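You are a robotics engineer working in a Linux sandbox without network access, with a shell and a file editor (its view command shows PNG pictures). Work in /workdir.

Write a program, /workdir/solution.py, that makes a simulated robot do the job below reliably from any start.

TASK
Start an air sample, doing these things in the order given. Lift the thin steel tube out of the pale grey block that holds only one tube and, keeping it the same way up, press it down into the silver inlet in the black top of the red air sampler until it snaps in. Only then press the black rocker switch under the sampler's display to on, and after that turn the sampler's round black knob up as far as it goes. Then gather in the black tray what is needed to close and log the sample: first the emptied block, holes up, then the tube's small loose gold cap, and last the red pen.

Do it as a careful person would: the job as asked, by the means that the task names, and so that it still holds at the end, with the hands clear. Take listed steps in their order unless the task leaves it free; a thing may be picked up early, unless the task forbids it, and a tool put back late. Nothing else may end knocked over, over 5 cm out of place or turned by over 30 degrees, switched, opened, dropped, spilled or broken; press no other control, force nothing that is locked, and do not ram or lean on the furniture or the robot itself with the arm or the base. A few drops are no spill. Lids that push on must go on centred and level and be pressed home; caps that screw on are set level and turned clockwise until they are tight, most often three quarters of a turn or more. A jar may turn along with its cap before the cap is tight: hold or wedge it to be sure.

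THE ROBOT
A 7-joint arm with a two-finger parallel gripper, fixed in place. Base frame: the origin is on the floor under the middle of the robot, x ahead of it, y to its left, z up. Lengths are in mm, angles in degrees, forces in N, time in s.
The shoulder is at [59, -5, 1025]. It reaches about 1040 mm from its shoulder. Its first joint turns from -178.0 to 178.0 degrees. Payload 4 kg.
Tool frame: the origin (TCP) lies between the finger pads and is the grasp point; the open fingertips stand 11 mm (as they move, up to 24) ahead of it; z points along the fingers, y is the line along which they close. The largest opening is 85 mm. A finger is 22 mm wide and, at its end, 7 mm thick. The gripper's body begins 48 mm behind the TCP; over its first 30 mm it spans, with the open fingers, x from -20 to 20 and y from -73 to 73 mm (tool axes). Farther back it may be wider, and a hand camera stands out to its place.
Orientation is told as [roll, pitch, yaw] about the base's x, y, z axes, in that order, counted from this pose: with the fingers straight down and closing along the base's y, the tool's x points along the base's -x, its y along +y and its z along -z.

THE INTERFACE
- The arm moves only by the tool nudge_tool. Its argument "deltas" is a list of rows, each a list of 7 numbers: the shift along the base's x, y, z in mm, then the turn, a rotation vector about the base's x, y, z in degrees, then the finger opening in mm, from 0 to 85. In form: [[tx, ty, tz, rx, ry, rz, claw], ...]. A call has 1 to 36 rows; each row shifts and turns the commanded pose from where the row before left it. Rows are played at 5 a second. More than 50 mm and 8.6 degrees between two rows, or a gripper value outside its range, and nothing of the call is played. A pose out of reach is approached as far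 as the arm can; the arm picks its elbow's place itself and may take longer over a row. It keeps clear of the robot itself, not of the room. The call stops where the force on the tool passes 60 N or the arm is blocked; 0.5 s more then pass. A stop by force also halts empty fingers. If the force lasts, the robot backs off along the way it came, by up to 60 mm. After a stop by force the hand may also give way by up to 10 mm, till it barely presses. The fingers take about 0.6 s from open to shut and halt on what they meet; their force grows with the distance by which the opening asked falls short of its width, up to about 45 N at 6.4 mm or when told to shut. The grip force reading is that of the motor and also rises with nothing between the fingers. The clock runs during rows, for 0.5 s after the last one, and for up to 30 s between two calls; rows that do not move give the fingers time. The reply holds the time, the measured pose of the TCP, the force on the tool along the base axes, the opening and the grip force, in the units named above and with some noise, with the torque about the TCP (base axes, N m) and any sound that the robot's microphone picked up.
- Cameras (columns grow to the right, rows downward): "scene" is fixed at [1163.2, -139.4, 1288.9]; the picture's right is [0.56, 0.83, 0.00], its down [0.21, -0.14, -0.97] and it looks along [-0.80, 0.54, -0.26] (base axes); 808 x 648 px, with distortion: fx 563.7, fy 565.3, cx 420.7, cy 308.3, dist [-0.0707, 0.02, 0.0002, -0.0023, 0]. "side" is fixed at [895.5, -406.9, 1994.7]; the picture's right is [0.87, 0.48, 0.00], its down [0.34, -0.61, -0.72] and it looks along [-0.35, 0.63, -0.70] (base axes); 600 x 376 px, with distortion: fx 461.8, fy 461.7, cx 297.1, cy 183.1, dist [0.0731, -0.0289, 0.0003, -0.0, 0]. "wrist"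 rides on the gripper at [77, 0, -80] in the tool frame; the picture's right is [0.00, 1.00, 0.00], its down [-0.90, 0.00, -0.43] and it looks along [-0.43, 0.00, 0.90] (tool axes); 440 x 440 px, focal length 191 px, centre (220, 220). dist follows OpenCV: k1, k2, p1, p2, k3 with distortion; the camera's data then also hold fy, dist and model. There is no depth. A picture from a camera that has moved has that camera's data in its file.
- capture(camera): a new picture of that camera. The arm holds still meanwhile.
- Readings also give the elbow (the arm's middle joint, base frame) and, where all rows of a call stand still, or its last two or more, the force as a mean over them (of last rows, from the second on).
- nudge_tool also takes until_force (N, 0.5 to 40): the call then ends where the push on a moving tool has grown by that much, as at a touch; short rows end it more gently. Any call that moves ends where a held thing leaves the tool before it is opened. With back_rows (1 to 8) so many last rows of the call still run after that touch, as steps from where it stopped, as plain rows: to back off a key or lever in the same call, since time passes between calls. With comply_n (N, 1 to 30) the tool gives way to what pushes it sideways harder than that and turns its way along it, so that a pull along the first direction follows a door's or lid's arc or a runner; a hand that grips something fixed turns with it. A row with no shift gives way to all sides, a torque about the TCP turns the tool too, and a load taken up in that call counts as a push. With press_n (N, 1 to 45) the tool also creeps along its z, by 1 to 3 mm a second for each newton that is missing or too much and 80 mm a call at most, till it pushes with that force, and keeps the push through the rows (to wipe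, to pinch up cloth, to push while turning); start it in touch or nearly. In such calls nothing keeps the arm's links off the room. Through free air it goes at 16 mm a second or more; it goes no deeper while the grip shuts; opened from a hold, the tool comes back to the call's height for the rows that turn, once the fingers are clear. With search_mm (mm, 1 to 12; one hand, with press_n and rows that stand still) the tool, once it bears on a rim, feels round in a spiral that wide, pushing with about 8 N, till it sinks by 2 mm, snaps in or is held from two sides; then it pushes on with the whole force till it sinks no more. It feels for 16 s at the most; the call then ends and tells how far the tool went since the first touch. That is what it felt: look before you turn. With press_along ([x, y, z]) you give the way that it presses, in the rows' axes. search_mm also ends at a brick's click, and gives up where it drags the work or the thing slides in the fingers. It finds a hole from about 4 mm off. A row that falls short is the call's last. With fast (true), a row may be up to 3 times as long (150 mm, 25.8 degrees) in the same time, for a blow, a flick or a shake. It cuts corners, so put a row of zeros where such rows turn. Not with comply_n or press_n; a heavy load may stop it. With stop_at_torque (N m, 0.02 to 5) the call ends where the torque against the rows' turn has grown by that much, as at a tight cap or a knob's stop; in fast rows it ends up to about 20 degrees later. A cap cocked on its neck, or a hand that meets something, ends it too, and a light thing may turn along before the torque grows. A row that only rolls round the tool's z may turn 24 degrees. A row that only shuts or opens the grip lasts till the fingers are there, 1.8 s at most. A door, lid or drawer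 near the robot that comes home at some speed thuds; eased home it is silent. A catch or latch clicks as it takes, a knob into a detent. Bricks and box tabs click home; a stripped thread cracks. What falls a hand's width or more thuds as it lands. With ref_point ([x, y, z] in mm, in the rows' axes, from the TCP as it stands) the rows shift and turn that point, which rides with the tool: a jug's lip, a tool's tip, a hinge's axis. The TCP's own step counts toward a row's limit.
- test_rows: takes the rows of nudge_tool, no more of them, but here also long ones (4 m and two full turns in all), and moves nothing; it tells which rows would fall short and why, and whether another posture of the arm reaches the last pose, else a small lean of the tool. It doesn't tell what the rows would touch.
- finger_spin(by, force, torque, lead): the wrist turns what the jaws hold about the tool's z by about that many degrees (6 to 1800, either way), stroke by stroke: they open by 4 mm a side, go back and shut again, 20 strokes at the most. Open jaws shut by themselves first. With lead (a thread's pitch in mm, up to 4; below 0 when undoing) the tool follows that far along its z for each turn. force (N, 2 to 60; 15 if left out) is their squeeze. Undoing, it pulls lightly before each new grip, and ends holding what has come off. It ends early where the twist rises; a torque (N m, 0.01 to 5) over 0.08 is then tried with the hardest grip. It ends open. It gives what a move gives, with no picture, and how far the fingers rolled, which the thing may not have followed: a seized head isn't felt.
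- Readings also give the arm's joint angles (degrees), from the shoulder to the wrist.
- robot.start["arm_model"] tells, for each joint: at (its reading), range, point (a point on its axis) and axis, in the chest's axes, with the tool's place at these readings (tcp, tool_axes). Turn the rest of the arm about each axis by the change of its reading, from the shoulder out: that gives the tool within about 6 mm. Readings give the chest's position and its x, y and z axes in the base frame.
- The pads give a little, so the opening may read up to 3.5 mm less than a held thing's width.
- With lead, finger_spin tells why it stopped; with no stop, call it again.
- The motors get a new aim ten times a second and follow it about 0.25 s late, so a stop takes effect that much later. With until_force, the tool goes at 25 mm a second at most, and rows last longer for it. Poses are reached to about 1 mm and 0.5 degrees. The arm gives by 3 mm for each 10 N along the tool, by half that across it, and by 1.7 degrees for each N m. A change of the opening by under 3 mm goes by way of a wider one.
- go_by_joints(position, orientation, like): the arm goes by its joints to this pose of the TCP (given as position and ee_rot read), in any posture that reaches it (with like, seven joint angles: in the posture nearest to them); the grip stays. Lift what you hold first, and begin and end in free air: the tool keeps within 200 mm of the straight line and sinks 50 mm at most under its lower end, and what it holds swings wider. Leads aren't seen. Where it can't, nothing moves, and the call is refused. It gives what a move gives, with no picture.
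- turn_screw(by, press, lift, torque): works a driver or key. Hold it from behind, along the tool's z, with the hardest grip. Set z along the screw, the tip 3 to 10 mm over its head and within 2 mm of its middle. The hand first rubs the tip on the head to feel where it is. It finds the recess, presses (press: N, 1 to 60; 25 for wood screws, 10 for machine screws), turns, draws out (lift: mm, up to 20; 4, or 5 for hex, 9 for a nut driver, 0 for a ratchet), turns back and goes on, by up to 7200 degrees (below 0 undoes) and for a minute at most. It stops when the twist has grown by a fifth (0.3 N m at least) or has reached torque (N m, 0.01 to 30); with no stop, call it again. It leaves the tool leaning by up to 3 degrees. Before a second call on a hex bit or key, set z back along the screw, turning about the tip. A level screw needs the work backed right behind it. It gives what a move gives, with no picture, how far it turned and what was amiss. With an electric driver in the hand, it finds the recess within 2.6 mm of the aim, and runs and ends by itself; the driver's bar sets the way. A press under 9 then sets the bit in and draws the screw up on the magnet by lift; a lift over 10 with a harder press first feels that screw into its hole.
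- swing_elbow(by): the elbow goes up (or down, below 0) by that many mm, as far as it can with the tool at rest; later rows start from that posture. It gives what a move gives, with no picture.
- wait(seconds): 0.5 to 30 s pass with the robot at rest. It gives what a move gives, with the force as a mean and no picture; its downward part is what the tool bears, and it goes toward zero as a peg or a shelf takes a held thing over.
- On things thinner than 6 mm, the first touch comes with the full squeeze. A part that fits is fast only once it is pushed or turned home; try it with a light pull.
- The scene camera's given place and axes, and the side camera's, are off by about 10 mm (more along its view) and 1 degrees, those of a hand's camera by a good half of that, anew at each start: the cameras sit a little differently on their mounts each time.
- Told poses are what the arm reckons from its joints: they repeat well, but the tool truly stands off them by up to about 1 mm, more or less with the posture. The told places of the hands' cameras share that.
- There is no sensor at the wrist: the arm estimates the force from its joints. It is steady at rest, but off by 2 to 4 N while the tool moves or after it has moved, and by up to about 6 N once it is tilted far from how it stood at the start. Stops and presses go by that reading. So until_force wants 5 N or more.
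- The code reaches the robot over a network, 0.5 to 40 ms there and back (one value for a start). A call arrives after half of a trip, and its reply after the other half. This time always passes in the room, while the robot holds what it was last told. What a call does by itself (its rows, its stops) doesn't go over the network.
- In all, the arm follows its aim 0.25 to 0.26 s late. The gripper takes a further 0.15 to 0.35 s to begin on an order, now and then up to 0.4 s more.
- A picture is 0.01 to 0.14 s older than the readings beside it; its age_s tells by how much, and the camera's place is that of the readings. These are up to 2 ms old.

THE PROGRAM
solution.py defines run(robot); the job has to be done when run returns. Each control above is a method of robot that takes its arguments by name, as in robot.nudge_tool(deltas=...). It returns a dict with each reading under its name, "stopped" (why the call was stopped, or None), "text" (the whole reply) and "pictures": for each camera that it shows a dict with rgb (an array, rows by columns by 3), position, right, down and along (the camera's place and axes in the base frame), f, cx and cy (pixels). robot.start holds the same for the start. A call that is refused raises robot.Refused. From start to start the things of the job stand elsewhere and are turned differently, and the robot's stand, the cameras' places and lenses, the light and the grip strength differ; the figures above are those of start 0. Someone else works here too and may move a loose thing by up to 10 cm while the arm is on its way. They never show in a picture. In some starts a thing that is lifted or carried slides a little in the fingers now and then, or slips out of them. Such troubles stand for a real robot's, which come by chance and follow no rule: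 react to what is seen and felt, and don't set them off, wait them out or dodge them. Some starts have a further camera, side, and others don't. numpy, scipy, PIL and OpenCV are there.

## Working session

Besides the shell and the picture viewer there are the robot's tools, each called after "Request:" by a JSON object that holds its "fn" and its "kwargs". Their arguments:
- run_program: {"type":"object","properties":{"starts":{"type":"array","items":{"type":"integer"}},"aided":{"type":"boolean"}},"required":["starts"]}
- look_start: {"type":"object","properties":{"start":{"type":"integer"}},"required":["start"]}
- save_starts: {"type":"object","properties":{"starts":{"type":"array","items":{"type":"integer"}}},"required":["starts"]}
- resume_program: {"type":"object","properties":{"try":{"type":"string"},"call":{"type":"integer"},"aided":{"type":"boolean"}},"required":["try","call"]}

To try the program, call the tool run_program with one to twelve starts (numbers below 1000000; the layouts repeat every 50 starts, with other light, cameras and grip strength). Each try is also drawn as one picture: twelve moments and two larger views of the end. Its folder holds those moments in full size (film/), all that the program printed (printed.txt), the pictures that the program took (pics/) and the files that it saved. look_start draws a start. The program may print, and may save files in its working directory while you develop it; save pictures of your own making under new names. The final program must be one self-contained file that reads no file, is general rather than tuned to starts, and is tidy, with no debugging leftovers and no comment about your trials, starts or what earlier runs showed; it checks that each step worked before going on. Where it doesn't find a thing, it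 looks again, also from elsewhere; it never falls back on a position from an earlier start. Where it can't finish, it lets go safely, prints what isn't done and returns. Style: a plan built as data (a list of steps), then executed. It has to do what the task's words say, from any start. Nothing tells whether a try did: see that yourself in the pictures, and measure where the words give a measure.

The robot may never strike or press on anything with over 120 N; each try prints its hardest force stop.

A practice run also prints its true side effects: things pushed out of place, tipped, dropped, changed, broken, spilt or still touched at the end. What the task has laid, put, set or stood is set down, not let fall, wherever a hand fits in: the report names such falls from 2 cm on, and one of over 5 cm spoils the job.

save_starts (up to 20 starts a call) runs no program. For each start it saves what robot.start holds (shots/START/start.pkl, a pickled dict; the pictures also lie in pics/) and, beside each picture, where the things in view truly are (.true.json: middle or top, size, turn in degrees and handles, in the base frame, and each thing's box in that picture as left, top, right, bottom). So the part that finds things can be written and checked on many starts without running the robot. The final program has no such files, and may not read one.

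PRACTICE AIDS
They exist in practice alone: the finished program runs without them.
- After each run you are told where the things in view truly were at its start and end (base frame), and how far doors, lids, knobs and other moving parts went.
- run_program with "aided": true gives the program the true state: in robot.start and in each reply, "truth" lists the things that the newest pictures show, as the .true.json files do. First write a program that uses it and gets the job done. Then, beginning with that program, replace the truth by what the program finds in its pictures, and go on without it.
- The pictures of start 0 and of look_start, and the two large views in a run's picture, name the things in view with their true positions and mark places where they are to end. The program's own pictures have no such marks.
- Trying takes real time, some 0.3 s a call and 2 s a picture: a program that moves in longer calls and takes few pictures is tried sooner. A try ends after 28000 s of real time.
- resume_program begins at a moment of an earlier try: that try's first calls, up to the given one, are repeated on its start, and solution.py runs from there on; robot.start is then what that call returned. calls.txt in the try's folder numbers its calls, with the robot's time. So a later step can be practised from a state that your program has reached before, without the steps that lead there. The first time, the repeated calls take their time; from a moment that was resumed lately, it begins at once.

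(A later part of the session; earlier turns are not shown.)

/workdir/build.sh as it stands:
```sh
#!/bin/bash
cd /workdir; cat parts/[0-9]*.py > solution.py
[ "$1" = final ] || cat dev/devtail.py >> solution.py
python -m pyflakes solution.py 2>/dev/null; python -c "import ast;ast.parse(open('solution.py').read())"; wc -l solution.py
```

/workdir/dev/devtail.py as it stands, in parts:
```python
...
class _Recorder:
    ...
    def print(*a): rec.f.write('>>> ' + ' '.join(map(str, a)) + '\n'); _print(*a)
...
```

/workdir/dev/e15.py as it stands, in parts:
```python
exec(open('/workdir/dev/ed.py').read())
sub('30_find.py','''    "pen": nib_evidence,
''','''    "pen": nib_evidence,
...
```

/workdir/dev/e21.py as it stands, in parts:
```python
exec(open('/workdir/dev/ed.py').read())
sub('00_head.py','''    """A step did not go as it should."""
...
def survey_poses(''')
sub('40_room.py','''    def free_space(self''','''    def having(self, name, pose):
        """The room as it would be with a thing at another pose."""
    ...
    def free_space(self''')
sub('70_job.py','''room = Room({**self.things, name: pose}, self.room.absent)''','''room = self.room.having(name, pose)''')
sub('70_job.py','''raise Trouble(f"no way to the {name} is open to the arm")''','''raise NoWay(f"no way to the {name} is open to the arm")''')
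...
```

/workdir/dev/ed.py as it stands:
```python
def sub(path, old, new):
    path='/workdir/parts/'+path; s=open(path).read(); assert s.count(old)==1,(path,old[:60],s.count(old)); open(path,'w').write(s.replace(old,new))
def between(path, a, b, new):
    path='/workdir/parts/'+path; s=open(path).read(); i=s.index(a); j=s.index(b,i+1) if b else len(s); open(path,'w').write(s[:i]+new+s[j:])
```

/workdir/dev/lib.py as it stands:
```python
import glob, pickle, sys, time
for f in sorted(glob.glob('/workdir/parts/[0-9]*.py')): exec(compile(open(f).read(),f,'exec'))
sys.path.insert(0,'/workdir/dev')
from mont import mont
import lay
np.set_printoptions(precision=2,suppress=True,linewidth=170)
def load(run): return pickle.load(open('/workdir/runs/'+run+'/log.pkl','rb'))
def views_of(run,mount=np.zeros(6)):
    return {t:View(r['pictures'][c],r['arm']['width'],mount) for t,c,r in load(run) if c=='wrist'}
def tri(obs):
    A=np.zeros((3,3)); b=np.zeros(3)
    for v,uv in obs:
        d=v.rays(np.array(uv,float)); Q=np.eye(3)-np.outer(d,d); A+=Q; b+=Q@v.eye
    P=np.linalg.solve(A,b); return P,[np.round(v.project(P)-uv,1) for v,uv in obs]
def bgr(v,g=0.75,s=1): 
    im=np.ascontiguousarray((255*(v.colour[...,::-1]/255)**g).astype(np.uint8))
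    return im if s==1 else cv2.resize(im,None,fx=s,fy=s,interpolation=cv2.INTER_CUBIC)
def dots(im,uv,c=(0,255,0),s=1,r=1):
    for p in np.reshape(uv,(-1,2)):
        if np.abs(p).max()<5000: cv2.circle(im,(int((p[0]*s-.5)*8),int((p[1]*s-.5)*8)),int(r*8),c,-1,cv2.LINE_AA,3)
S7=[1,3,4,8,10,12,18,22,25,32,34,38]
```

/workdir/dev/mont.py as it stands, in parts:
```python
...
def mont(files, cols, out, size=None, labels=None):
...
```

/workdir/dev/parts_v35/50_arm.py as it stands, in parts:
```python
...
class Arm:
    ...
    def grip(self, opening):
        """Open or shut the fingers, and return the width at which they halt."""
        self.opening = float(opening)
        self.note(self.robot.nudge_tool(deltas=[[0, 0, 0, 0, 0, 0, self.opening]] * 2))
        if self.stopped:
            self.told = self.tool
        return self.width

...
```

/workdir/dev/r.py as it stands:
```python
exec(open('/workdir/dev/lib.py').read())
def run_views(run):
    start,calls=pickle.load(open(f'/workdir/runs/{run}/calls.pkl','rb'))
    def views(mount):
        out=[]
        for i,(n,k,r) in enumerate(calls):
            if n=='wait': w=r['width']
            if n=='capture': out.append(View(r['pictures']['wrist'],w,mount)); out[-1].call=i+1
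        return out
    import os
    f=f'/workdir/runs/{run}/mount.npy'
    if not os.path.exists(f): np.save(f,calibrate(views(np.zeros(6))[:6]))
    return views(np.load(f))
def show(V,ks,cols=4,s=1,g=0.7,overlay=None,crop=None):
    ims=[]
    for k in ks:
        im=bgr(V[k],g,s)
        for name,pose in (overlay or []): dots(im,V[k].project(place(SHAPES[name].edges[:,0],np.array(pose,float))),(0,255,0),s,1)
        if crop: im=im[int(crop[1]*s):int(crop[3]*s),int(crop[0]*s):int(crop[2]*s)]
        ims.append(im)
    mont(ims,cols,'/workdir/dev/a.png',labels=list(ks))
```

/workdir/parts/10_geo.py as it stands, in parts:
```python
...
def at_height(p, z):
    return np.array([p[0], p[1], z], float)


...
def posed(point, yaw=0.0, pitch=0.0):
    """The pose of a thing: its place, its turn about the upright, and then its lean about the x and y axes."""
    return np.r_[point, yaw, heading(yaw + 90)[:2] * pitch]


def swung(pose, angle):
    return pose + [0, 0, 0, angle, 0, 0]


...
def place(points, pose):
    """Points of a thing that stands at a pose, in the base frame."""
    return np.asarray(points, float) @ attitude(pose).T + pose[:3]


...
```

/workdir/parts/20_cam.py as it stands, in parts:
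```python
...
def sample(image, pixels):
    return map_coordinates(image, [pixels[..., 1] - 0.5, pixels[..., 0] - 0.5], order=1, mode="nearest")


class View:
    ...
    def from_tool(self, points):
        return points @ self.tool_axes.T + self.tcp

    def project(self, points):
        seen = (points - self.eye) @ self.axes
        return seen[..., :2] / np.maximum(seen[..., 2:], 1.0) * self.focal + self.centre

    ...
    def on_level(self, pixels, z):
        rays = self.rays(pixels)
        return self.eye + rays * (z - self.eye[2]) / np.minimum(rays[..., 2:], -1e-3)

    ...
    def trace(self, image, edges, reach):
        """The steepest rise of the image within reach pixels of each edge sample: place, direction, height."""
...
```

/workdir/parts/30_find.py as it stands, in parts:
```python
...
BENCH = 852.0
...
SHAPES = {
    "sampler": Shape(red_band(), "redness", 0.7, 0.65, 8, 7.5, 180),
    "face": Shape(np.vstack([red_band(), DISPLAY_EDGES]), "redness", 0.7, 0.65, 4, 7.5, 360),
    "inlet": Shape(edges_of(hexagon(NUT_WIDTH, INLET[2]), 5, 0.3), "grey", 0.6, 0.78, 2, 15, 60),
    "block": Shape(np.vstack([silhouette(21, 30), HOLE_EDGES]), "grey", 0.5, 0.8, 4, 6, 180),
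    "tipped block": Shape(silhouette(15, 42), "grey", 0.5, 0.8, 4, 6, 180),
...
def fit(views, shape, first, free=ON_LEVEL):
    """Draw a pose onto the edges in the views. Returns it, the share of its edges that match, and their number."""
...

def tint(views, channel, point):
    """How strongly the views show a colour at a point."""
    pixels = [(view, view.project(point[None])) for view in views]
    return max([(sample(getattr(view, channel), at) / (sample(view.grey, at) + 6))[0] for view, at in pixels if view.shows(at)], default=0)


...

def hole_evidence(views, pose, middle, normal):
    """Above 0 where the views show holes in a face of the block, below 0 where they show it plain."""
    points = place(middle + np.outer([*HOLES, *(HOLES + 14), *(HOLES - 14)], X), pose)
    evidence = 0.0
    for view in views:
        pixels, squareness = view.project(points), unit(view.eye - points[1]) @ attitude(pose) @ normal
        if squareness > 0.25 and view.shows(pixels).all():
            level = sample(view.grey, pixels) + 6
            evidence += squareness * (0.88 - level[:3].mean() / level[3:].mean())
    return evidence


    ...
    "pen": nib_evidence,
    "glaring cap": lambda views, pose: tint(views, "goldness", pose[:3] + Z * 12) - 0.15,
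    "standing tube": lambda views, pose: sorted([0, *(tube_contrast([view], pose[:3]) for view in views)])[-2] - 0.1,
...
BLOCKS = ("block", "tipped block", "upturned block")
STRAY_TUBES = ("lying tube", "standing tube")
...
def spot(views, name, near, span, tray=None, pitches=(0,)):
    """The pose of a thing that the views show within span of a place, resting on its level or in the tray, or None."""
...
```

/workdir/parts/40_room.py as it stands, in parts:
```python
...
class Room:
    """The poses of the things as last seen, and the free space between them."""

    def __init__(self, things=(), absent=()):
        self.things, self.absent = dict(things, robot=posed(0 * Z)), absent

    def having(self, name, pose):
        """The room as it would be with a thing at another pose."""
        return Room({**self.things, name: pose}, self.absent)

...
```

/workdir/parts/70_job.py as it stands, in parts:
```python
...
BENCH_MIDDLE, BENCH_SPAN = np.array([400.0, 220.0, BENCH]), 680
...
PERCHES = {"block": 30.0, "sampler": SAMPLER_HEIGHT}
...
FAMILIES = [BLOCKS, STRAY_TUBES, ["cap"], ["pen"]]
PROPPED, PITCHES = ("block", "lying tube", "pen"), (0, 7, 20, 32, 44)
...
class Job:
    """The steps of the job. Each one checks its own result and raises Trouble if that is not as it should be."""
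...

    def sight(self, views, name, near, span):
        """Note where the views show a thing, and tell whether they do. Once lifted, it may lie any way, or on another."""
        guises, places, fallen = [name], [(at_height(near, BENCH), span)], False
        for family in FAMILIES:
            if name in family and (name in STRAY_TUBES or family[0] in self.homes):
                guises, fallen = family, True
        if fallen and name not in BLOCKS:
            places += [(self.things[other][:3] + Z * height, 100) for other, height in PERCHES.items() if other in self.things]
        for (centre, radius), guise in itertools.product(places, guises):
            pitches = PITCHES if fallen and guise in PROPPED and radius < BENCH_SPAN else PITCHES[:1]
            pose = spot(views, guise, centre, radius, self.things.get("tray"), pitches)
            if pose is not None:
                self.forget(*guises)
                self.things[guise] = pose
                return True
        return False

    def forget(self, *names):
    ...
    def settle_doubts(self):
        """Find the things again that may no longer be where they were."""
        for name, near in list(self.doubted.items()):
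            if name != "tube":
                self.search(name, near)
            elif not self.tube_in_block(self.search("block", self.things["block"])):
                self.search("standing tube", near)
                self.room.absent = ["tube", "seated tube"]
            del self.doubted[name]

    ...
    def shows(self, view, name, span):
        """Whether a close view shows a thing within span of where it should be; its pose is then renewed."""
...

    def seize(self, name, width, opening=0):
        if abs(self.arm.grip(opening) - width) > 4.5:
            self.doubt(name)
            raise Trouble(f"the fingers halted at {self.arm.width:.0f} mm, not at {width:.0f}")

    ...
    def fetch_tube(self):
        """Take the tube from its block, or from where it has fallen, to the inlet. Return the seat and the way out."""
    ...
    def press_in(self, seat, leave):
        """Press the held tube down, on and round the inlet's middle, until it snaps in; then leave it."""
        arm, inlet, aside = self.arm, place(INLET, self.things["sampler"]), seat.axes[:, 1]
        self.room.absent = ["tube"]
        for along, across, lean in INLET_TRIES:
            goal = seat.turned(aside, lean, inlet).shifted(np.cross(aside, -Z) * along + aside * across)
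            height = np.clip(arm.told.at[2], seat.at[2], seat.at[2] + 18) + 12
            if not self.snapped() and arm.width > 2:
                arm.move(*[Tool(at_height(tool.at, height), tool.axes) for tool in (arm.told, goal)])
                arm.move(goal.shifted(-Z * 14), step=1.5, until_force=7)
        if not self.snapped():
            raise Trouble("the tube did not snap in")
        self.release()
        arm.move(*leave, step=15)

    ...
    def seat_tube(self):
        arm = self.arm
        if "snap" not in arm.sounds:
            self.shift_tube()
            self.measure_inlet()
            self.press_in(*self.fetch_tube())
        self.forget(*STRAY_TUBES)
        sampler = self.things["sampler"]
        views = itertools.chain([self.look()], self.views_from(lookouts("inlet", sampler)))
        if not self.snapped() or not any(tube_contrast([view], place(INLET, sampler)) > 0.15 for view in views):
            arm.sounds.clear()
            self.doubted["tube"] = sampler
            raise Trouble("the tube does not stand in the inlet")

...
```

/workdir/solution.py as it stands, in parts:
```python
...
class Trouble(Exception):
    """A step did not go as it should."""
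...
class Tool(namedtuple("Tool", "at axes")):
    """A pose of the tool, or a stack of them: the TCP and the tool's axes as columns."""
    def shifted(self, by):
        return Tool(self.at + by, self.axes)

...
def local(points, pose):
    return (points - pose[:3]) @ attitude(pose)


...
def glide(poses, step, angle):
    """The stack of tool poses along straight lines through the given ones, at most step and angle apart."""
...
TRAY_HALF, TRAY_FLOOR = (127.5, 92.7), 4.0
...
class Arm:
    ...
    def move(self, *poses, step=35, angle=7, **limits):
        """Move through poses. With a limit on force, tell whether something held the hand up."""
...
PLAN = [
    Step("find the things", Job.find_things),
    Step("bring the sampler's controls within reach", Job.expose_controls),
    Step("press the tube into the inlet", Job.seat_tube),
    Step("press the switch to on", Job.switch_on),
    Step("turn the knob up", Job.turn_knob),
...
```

```bash
cd /workdir && python - <<'E'
exec(open('dev/ed.py').read())
j='70_job.py'
sub(j,'''                self.room.absent = ["tube", "seated tube"]
            del self''','''            del self''')
sub(j,'''        self.room.absent = ["tube"]
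        for along''','''        self.room.absent.discard("seated tube")
        for along''')
sub(j,'''            self.press_in(*self.fetch_tube())
''','''            self.press_in(*self.fetch_tube())
        self.room.absent = {"tube"}
''')
sub(j,'''                self.things[guise] = pose
''','''                self.things[guise] = pose
                if guise in STRAY_TUBES:
                    self.room.absent = {"tube", "seated tube"}
''')
sub('40_room.py','robot=posed(0 * Z)), absent','robot=posed(0 * Z)), set(absent)')
sub('40_room.py','"""The poses of the things as last seen, and the free space between them."""','"""The poses of the things as last seen, the parts that are known to be absent, and the free space that is left."""')
sub(j,'''    def seize(self, name, width, opening=0):
        if abs(self.arm.grip(opening) - width) > 4.5:''','''    def seize(self, name, width, opening=0):
        if abs(self.arm.grip(opening) - width) > min(4.5, width / 2):''')
E
./build.sh; cat dev/x2.py dev/x3.py; cat > dev/t_tube.py <<'E'
exec(open('/workdir/dev/r.py').read())
# replay of the sightings of stray tubes, with all guises and pitches
cases=[('026_start12',[10,11]),('026_start19',[10,11]),('027_start12',[10,11]),('028_start22',[10,11]),('028_start24',[10,11]),('028_start33',[14,15]),('035_start131',[15,16]),
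 ('035_start134',[16,17]),('035_start134',[12,13]),('035_start134',[13,14]),('035_start134',[29,30]),('035_start134',[29,30,31]),('035_start134',[35,36]),('035_start134',[35,36,37]),('035_start134',[36,37,38]),('035_start134',[48,49]),('035_start134',[39,40,41,42,43,44])]
import re
for run,ks in cases:
    V=run_views(run); vs=[V[k] for k in ks]
    l=[l for l in open(f'/workdir/runs/{run}/trace.txt') if l.startswith('   ')][0]
    class R: start=pickle.load(open(f'/workdir/runs/{run}/calls.pkl','rb'))[0]
    job=Job(R); job.things.update({k.strip():posed(eval(v)[:3],eval(v)[3]) for k,v in re.findall(r'([a-z ]+)=(\[[^]]*\])',l)})
    near=vs[0].on_level(vs[0].project(vs[0].from_tool(np.array([0,0,230.]))),852) if ks[0]!=35 and ks[0]!=36 else np.array([738,101,852.])
    t=time.time(); ok=job.sight(vs,'standing tube',*((near,160) if len(ks)<5 else (BENCH_MIDDLE,BENCH_SPAN)))
    print(run,ks,{k:v for k,v in job.things.items() if 'tube' in k},round(time.time()-t,1))
E
python dev/t_tube.py
```

```text
1689 solution.py


# deliberate drops: each kind of thing is let fall once, at a random point and tilt
_carry = Job.carry
def _dropping(job, name, lift, onward):
    rng = job.__dict__.setdefault("rng", np.random.default_rng(int(1000 * abs(sum(job.things["tray"][:2]))) % 99991))
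    done = job.__dict__.setdefault("dropped", set())
    if name in done or name not in DROPS: return _carry(job, name, lift, onward)
    done.add(name); arm = job.arm
    job.load = name; job.way_back = [arm.told]
    arm.move(*lift, step=10)
    path = glide([arm.told, *onward], 30, 7); k = rng.integers(1, max(2, int(len(path.at) * 0.7)))
    poses = [Tool(a, b) for a, b in zip(path.at[1:k + 1], path.axes[1:k + 1])]
    last = poses[-1].turned(heading(rng.uniform(0, 360)), DROPS[name] * rng.uniform(0.4, 1), poses[-1].at)
    if arm.can([Stretch([*poses, last], arm.width, 5, [name])]): poses.append(last)
    arm.move(*poses); arm.grip(arm.width + 20); arm.grip(0)
    raise Trouble("DROPPED ON PURPOSE")
Job.carry = _dropping
DROPS = {"tube": 25, "block": 50, "cap": 50, "pen": 30}


# deliberate drop of the tube, at a share of its way that depends on the layout
_carry = Job.carry
def _dropping(job, name, lift, onward):
    if name != "tube" or "dropped" in job.__dict__: return _carry(job, name, lift, onward)
    job.dropped = True; arm = job.arm
    key = min(SHARES, key=lambda k: np.hypot(*(job.things["tray"][:2] - k)))
    job.load = name; job.way_back = [arm.told]
    arm.move(*lift, step=10)
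    path = glide([arm.told, *onward], 15, 7); k = max(1, int((len(path.at) - 1) * SHARES[key]))
    arm.move(*[Tool(a, b) for a, b in zip(path.at[1:k + 1], path.axes[1:k + 1])]); job.robot.wait(seconds=1); arm.grip(arm.width + 4); arm.move(arm.told.shifted(Z * 25))
    raise Trouble("DROPPED ON PURPOSE")
Job.carry = _dropping
del PLAN[3:]
SHARES = {(490.0, 269.0): 0.25, (571.0, 141.0): 0.35, (477.0, 243.0): 0.94, (544.0, 247.0): 0.95, (558.0, 83.0): 0.62, (573.0, 40.0): 1.0, (482.0, 120.0): 0.55, (421.0, 187.0): 0.92}
026_start12 [10, 11] {'lying tube': array([227.5 , 679.25, 852.  ,  55.25,   0.  ,   0.  ])} 2.0
026_start19 [10, 11] {'lying tube': array([189.1 , 546.19, 852.  , 287.09,   0.  ,   0.  ])} 2.0
027_start12 [10, 11] {'lying tube': array([207.9 , 691.69, 852.  ,  75.12,   0.  ,   0.  ])} 1.9
028_start22 [10, 11] {'lying tube': array([126.54, 582.03, 852.  , 200.45,   0.  ,   0.  ])} 2.0
028_start24 [10, 11] {'lying tube': array([346.2 , 572.79, 852.  , 335.69,   0.  ,   0.  ])} 2.1
028_start33 [14, 15] {} 5.1
035_start131 [15, 16] {'lying tube': array([169.75, 721.78, 852.  ,  60.84,   0.  ,   0.  ])} 2.0
035_start134 [16, 17] {'lying tube': array([681.15, 406.22, 852.  ,  41.43,   0.  ,   0.  ])} 2.0
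035_start134 [12, 13] {'standing tube': array([636.6 , 367.47, 852.  ,  11.97,   0.  ,   0.  ])} 2.1
035_start134 [13, 14] {} 5.9
035_start134 [29, 30] {} 6.5
035_start134 [29, 30, 31] {} 10.2
035_start134 [35, 36] {'lying tube': array([ 805.45,  156.03, 1186.06,  279.32,   -5.98,   17.89])} 7.0
035_start134 [35, 36, 37] {'lying tube': array([ 780.72,  107.67, 1195.77,   11.54,   -1.22,   17.59])} 9.9
035_start134 [36, 37, 38] {'lying tube': array([ 820.1 ,  112.3 , 1192.  ,    3.14,    0.  ,    0.  ])} 10.1
035_start134 [48, 49] {} 6.0
035_start134 [39, 40, 41, 42, 43, 44] {'lying tube': array([606.71,  83.51, 852.  ,  77.82,   0.  ,   0.  ])} 3.3
```

```bash
cd /workdir && python - <<'E'
exec(open('dev/ed.py').read())
f='30_find.py'
between(f,'def tint(','def hole_evidence(','''def tint(views, channel, pose, *points):
    """How strongly the views show a colour at any of some points of a thing."""
    pixels = [(view, view.project(place(points, pose))) for view in views]
    return max(np.max(sample(getattr(view, channel), at) / (sample(view.grey, at) + 6) * view.shows(at)) for view, at in pixels)


def lying_tube_evidence(views, pose):
    """Above 0 where the views show a rod whose rear end is gold and that is nowhere red."""
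    return min(tint(views, "goldness", pose, [-41, 0, 7]) - 0.18, 0.4 - tint(views, "redness", pose, [-15, 0, 7], [15, 0, 7], [40, 0, 7]))


''')
sub(f,'tint(views, "goldness", pose[:3] + Z * 12)','tint(views, "goldness", pose, Z * 12)')
j='70_job.py'
between(j,'    def sight(self','            if pose is not None:','''    def sight(self, views, name, near, span):
        """Note where the views show a thing, and tell whether they do. Once lifted, it may lie any way, or on another."""
        family = next((family for family in FAMILIES if name in family and (name in STRAY_TUBES or family[0] in self.homes)), None)
        guises, places = family or [name], [(at_height(near, BENCH), span, PITCHES if family and span < BENCH_SPAN else [0])]
        if family and name not in BLOCKS:
            places += [(self.things[other][:3] + Z * height, 100, [0]) for other, height in PERCHES.items() if other in self.things]
        for (centre, radius, pitches), guise in itertools.product(places, guises):
            pose = spot(views, guise, centre, radius, self.things.get("tray"), pitches if guise in PROPPED else [0])
''')
E
./build.sh; sed -i "s/round(time.time()-t,1))/round(time.time()-t,1),[(round(float(tint(vs,'goldness',p,[-41,0,7])),2),round(float(tint(vs,'redness',p,[-15,0,7],[15,0,7],[40,0,7])),2)) for k,p in job.things.items() if k=='lying tube'])/; s/('035_start134',\[48,49\])/('028_start33',[26,27,28,29,30,31]),('029_start58',[16,17,18,19,20,21]),('035_start134',[48,49])/" dev/t_tube.py; python dev/t_tube.py
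```

```text
1686 solution.py
026_start12 [10, 11] {'lying tube': array([227.5 , 679.25, 852.  ,  55.25,   0.  ,   0.  ])} 2.7 [(0.53, 0.02)]
026_start19 [10, 11] {'lying tube': array([189.1 , 546.19, 852.  , 287.09,   0.  ,   0.  ])} 2.7 [(0.52, 0.02)]
027_start12 [10, 11] {'lying tube': array([207.9 , 691.69, 852.  ,  75.12,   0.  ,   0.  ])} 2.6 [(0.52, 0.01)]
028_start22 [10, 11] {'lying tube': array([126.54, 582.03, 852.  , 200.45,   0.  ,   0.  ])} 2.6 [(0.57, 0.02)]
028_start24 [10, 11] {'lying tube': array([346.2 , 572.79, 852.  , 335.69,   0.  ,   0.  ])} 2.5 [(0.51, 0.01)]
028_start33 [14, 15] {} 3.0 []
035_start131 [15, 16] {'lying tube': array([169.75, 721.78, 852.  ,  60.84,   0.  ,   0.  ])} 2.5 [(0.53, 0.01)]
035_start134 [16, 17] {'lying tube': array([681.15, 406.22, 852.  ,  41.43,   0.  ,   0.  ])} 2.8 [(0.58, 0.06)]
035_start134 [12, 13] {'standing tube': array([636.6 , 367.47, 852.  ,  11.97,   0.  ,   0.  ])} 3.0 []
035_start134 [13, 14] {} 3.1 []
035_start134 [29, 30] {} 3.2 []
035_start134 [29, 30, 31] {} 4.8 []
035_start134 [35, 36] {} 2.9 []
035_start134 [35, 36, 37] {} 4.3 []
035_start134 [36, 37, 38] {'lying tube': array([ 820.1 ,  112.3 , 1192.  ,    3.14,    0.  ,    0.  ])} 4.5 [(0.56, 0.08)]
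028_start33 [26, 27, 28, 29, 30, 31] {} 4.9 []
029_start58 [16, 17, 18, 19, 20, 21] {} 4.9 []
035_start134 [48, 49] {} 3.2 []
035_start134 [39, 40, 41, 42, 43, 44] {} 5.0 []
```

```bash
cd /workdir && python - <<'E'
exec(open('/workdir/dev/r.py').read())
for run,p,r in (('028_start33',[241.5,630.1],range(14,39)),('029_start58',[139.7,553.6],range(10,30))):
    V=run_views(run); last=V[r[-1]]
    q=spot([last],'lying tube',np.array([*p,852.]),30); q=max(q,swung(q,180),key=lambda t:tint([last],'goldness',t,[-41,0,7])); print(run,q)
    print([(k,int(np.linalg.norm(V[k].eye-q[:3])),round(float(tint([V[k]],'goldness',q,[-41,0,7])),2),round(float(fit([V[k]],SHAPES['lying tube'],q)[1]),2)) for k in r])
E
```

```text
028_start33 [268.49 627.01 852.    -4.27   0.     0.  ]
[(14, 349, 0.33, 0.81), (15, 408, 0.44, 0.81), (16, 343, 0.22, 0.88), (17, 394, 0.35, 0.88), (18, 350, 0.34, 0.69), (19, 277, 0.11, 0.64), (20, 402, 0.42, 1.0), (21, 408, 0.26, 1.0), (22, 552, -0.05, 0.22), (23, 530, -0.0, 0.0), (24, 535, -0.0, 0.0), (25, 561, -0.07, 0.0), (26, 514, -0.0, 0.0), (27, 865, -0.0, 0.0), (28, 693, 0.23, 0.73), (29, 622, 0.29, 0.92), (30, 602, 0.29, 0.91), (31, 664, 0.19, 0.58), (32, 824, -0.0, 0.0), (33, 1009, -0.0, 0.0), (34, 795, -0.0, 0.0), (35, 624, -0.0, 0.0), (36, 496, 0.07, 0.85), (37, 537, 0.28, 1.0), (38, 236, 0.05, 0.77)]
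029_start58 [140.46 553.12 852.   238.31   0.     0.  ]
[(10, 334, 0.09, 0.0), (11, 362, 0.1, 0.86), (12, 318, 0.09, 0.85), (13, 310, 0.0, 0.0), (14, 340, 0.0, 0.0), (15, 280, 0.09, 0.88), (16, 303, 0.1, 0.0), (17, 574, 0.0, 0.0), (18, 546, 0.0, 0.0), (19, 536, 0.0, 0.0), (20, 582, 0.08, 0.92), (21, 519, 0.0, 0.0), (22, 835, 0.0, 0.93), (23, 674, 0.09, 0.92), (24, 568, 0.0, 0.0), (25, 651, 0.1, 0.88), (26, 805, 0.0, 0.0), (27, 574, 0.0, 0.0), (28, 545, 0.0, 0.0), (29, 228, 0.09, 0.85)]
```

```bash
cd /workdir && cat runs/029_start58/printed.txt | cut -c1-200; grep -c . runs/029_start58/trace.txt; python - <<'E'
exec(open('/workdir/dev/r.py').read())
V=run_views('029_start58'); q=posed([140.46,553.12,852],238.31); ims=[]
for k in (11,12,15,20,29):
    v=V[k]; c=v.project(q[:3]).astype(int); im=bgr(v,1,3); im=cv2.copyMakeBorder(im,150,150,150,150,0); ims.append(im[3*c[1]:3*c[1]+300,3*c[0]:3*c[0]+300])
    print(k,[round(float(tint([v],'goldness',q,[x,0,7])),2) for x in range(-55,56,7)])
mont(ims,5,'dev/a.png')
E
```

```text
ASKEW -11 about grip
press the tube into the inlet: the tube did not snap in
letting go: stopped in row 12: the held thing left the tool; the commanded pose is now the measured one
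press the tube into the inlet: stopped in row 9: the held thing left the tool; the commanded pose is now the measured one
press the tube into the inlet: not found: lying tube
press the tube into the inlet: not found: lying tube
press the tube into the inlet: not found: lying tube
press the tube into the inlet: not found: lying tube
press the tube into the inlet: not found: lying tube
press the tube into the inlet: not found: lying tube
Not done: press the tube into the inlet
937
11 [0.1, 0.09, 0.1, 0.09, 0.07, 0.06, 0.06, 0.06, 0.05, 0.0, 0.0, 0.0, 0.0, 0.0, 0.0, 0.0]
12 [0.09, 0.09, 0.09, 0.09, 0.04, 0.04, 0.04, 0.04, 0.04, 0.04, 0.04, 0.04, 0.04, 0.05, 0.06, 0.07]
15 [0.1, 0.09, 0.09, 0.09, 0.05, 0.05, 0.04, 0.04, 0.04, 0.04, 0.0, 0.0, 0.0, 0.0, 0.0, 0.0]
20 [0.08, 0.08, 0.08, 0.08, 0.03, 0.04, 0.04, 0.05, 0.03, 0.04, 0.05, 0.03, 0.04, 0.04, 0.05, 0.07]
29 [0.09, 0.09, 0.09, 0.09, 0.06, 0.06, 0.06, 0.05, 0.06, 0.05, 0.05, 0.05, 0.05, 0.05, 0.04, 0.05]
```

View /workdir/dev/a.png

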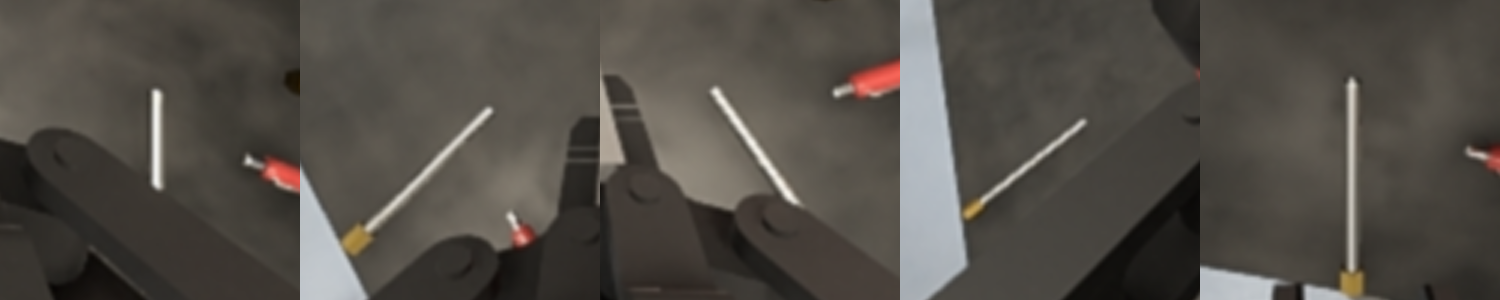

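```bash
cd /workdir && cat > dev/x6.py <<'E'


# deliberate drops over the tray's rim (or over the pen, for the block in some starts)
_carry = Job.carry
def _dropping(job, name, lift, onward):
    rng = job.__dict__.setdefault("rng", np.random.default_rng(int(1000 * abs(sum(job.things["tray"][:2]))) % 99991))
    done = job.__dict__.setdefault("dropped", set())
    if name in done or name not in DROPS: return _carry(job, name, lift, onward)
    done.add(name); arm = job.arm
    job.load = name; job.way_back = [arm.told]
    arm.move(*lift, step=10)
    path = glide([arm.told, *onward], 5, 7)
    if name == "block" and rng.random() < 0.3:
        k = np.argmin(np.linalg.norm((path.at - job.things["pen"][:3])[:, :2], axis=1)); what = "pen"
    else:
        off = rng.uniform(-35, 35); what = f"rim{off:.0f}"
        k = np.argmin(np.abs((np.abs(local(path.at, job.things["tray"])[:, :2]) - TRAY_HALF).max(1) - off))
    ks = [*range(5, k, 5), k]
    arm.move(*[Tool(path.at[i], path.axes[i]) for i in ks]); arm.grip(arm.width + 30); arm.move(arm.told.shifted(Z * 45)); arm.grip(0)
    raise Trouble("DROPPED ON PURPOSE " + what)
Job.carry = _dropping
DROPS = ("block", "cap", "pen")
PLAN[:] = [PLAN[0], PLAN[2], *PLAN[6:]]
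E
./build.sh && cat dev/x6.py >> solution.py
```

```text
1686 solution.py
```

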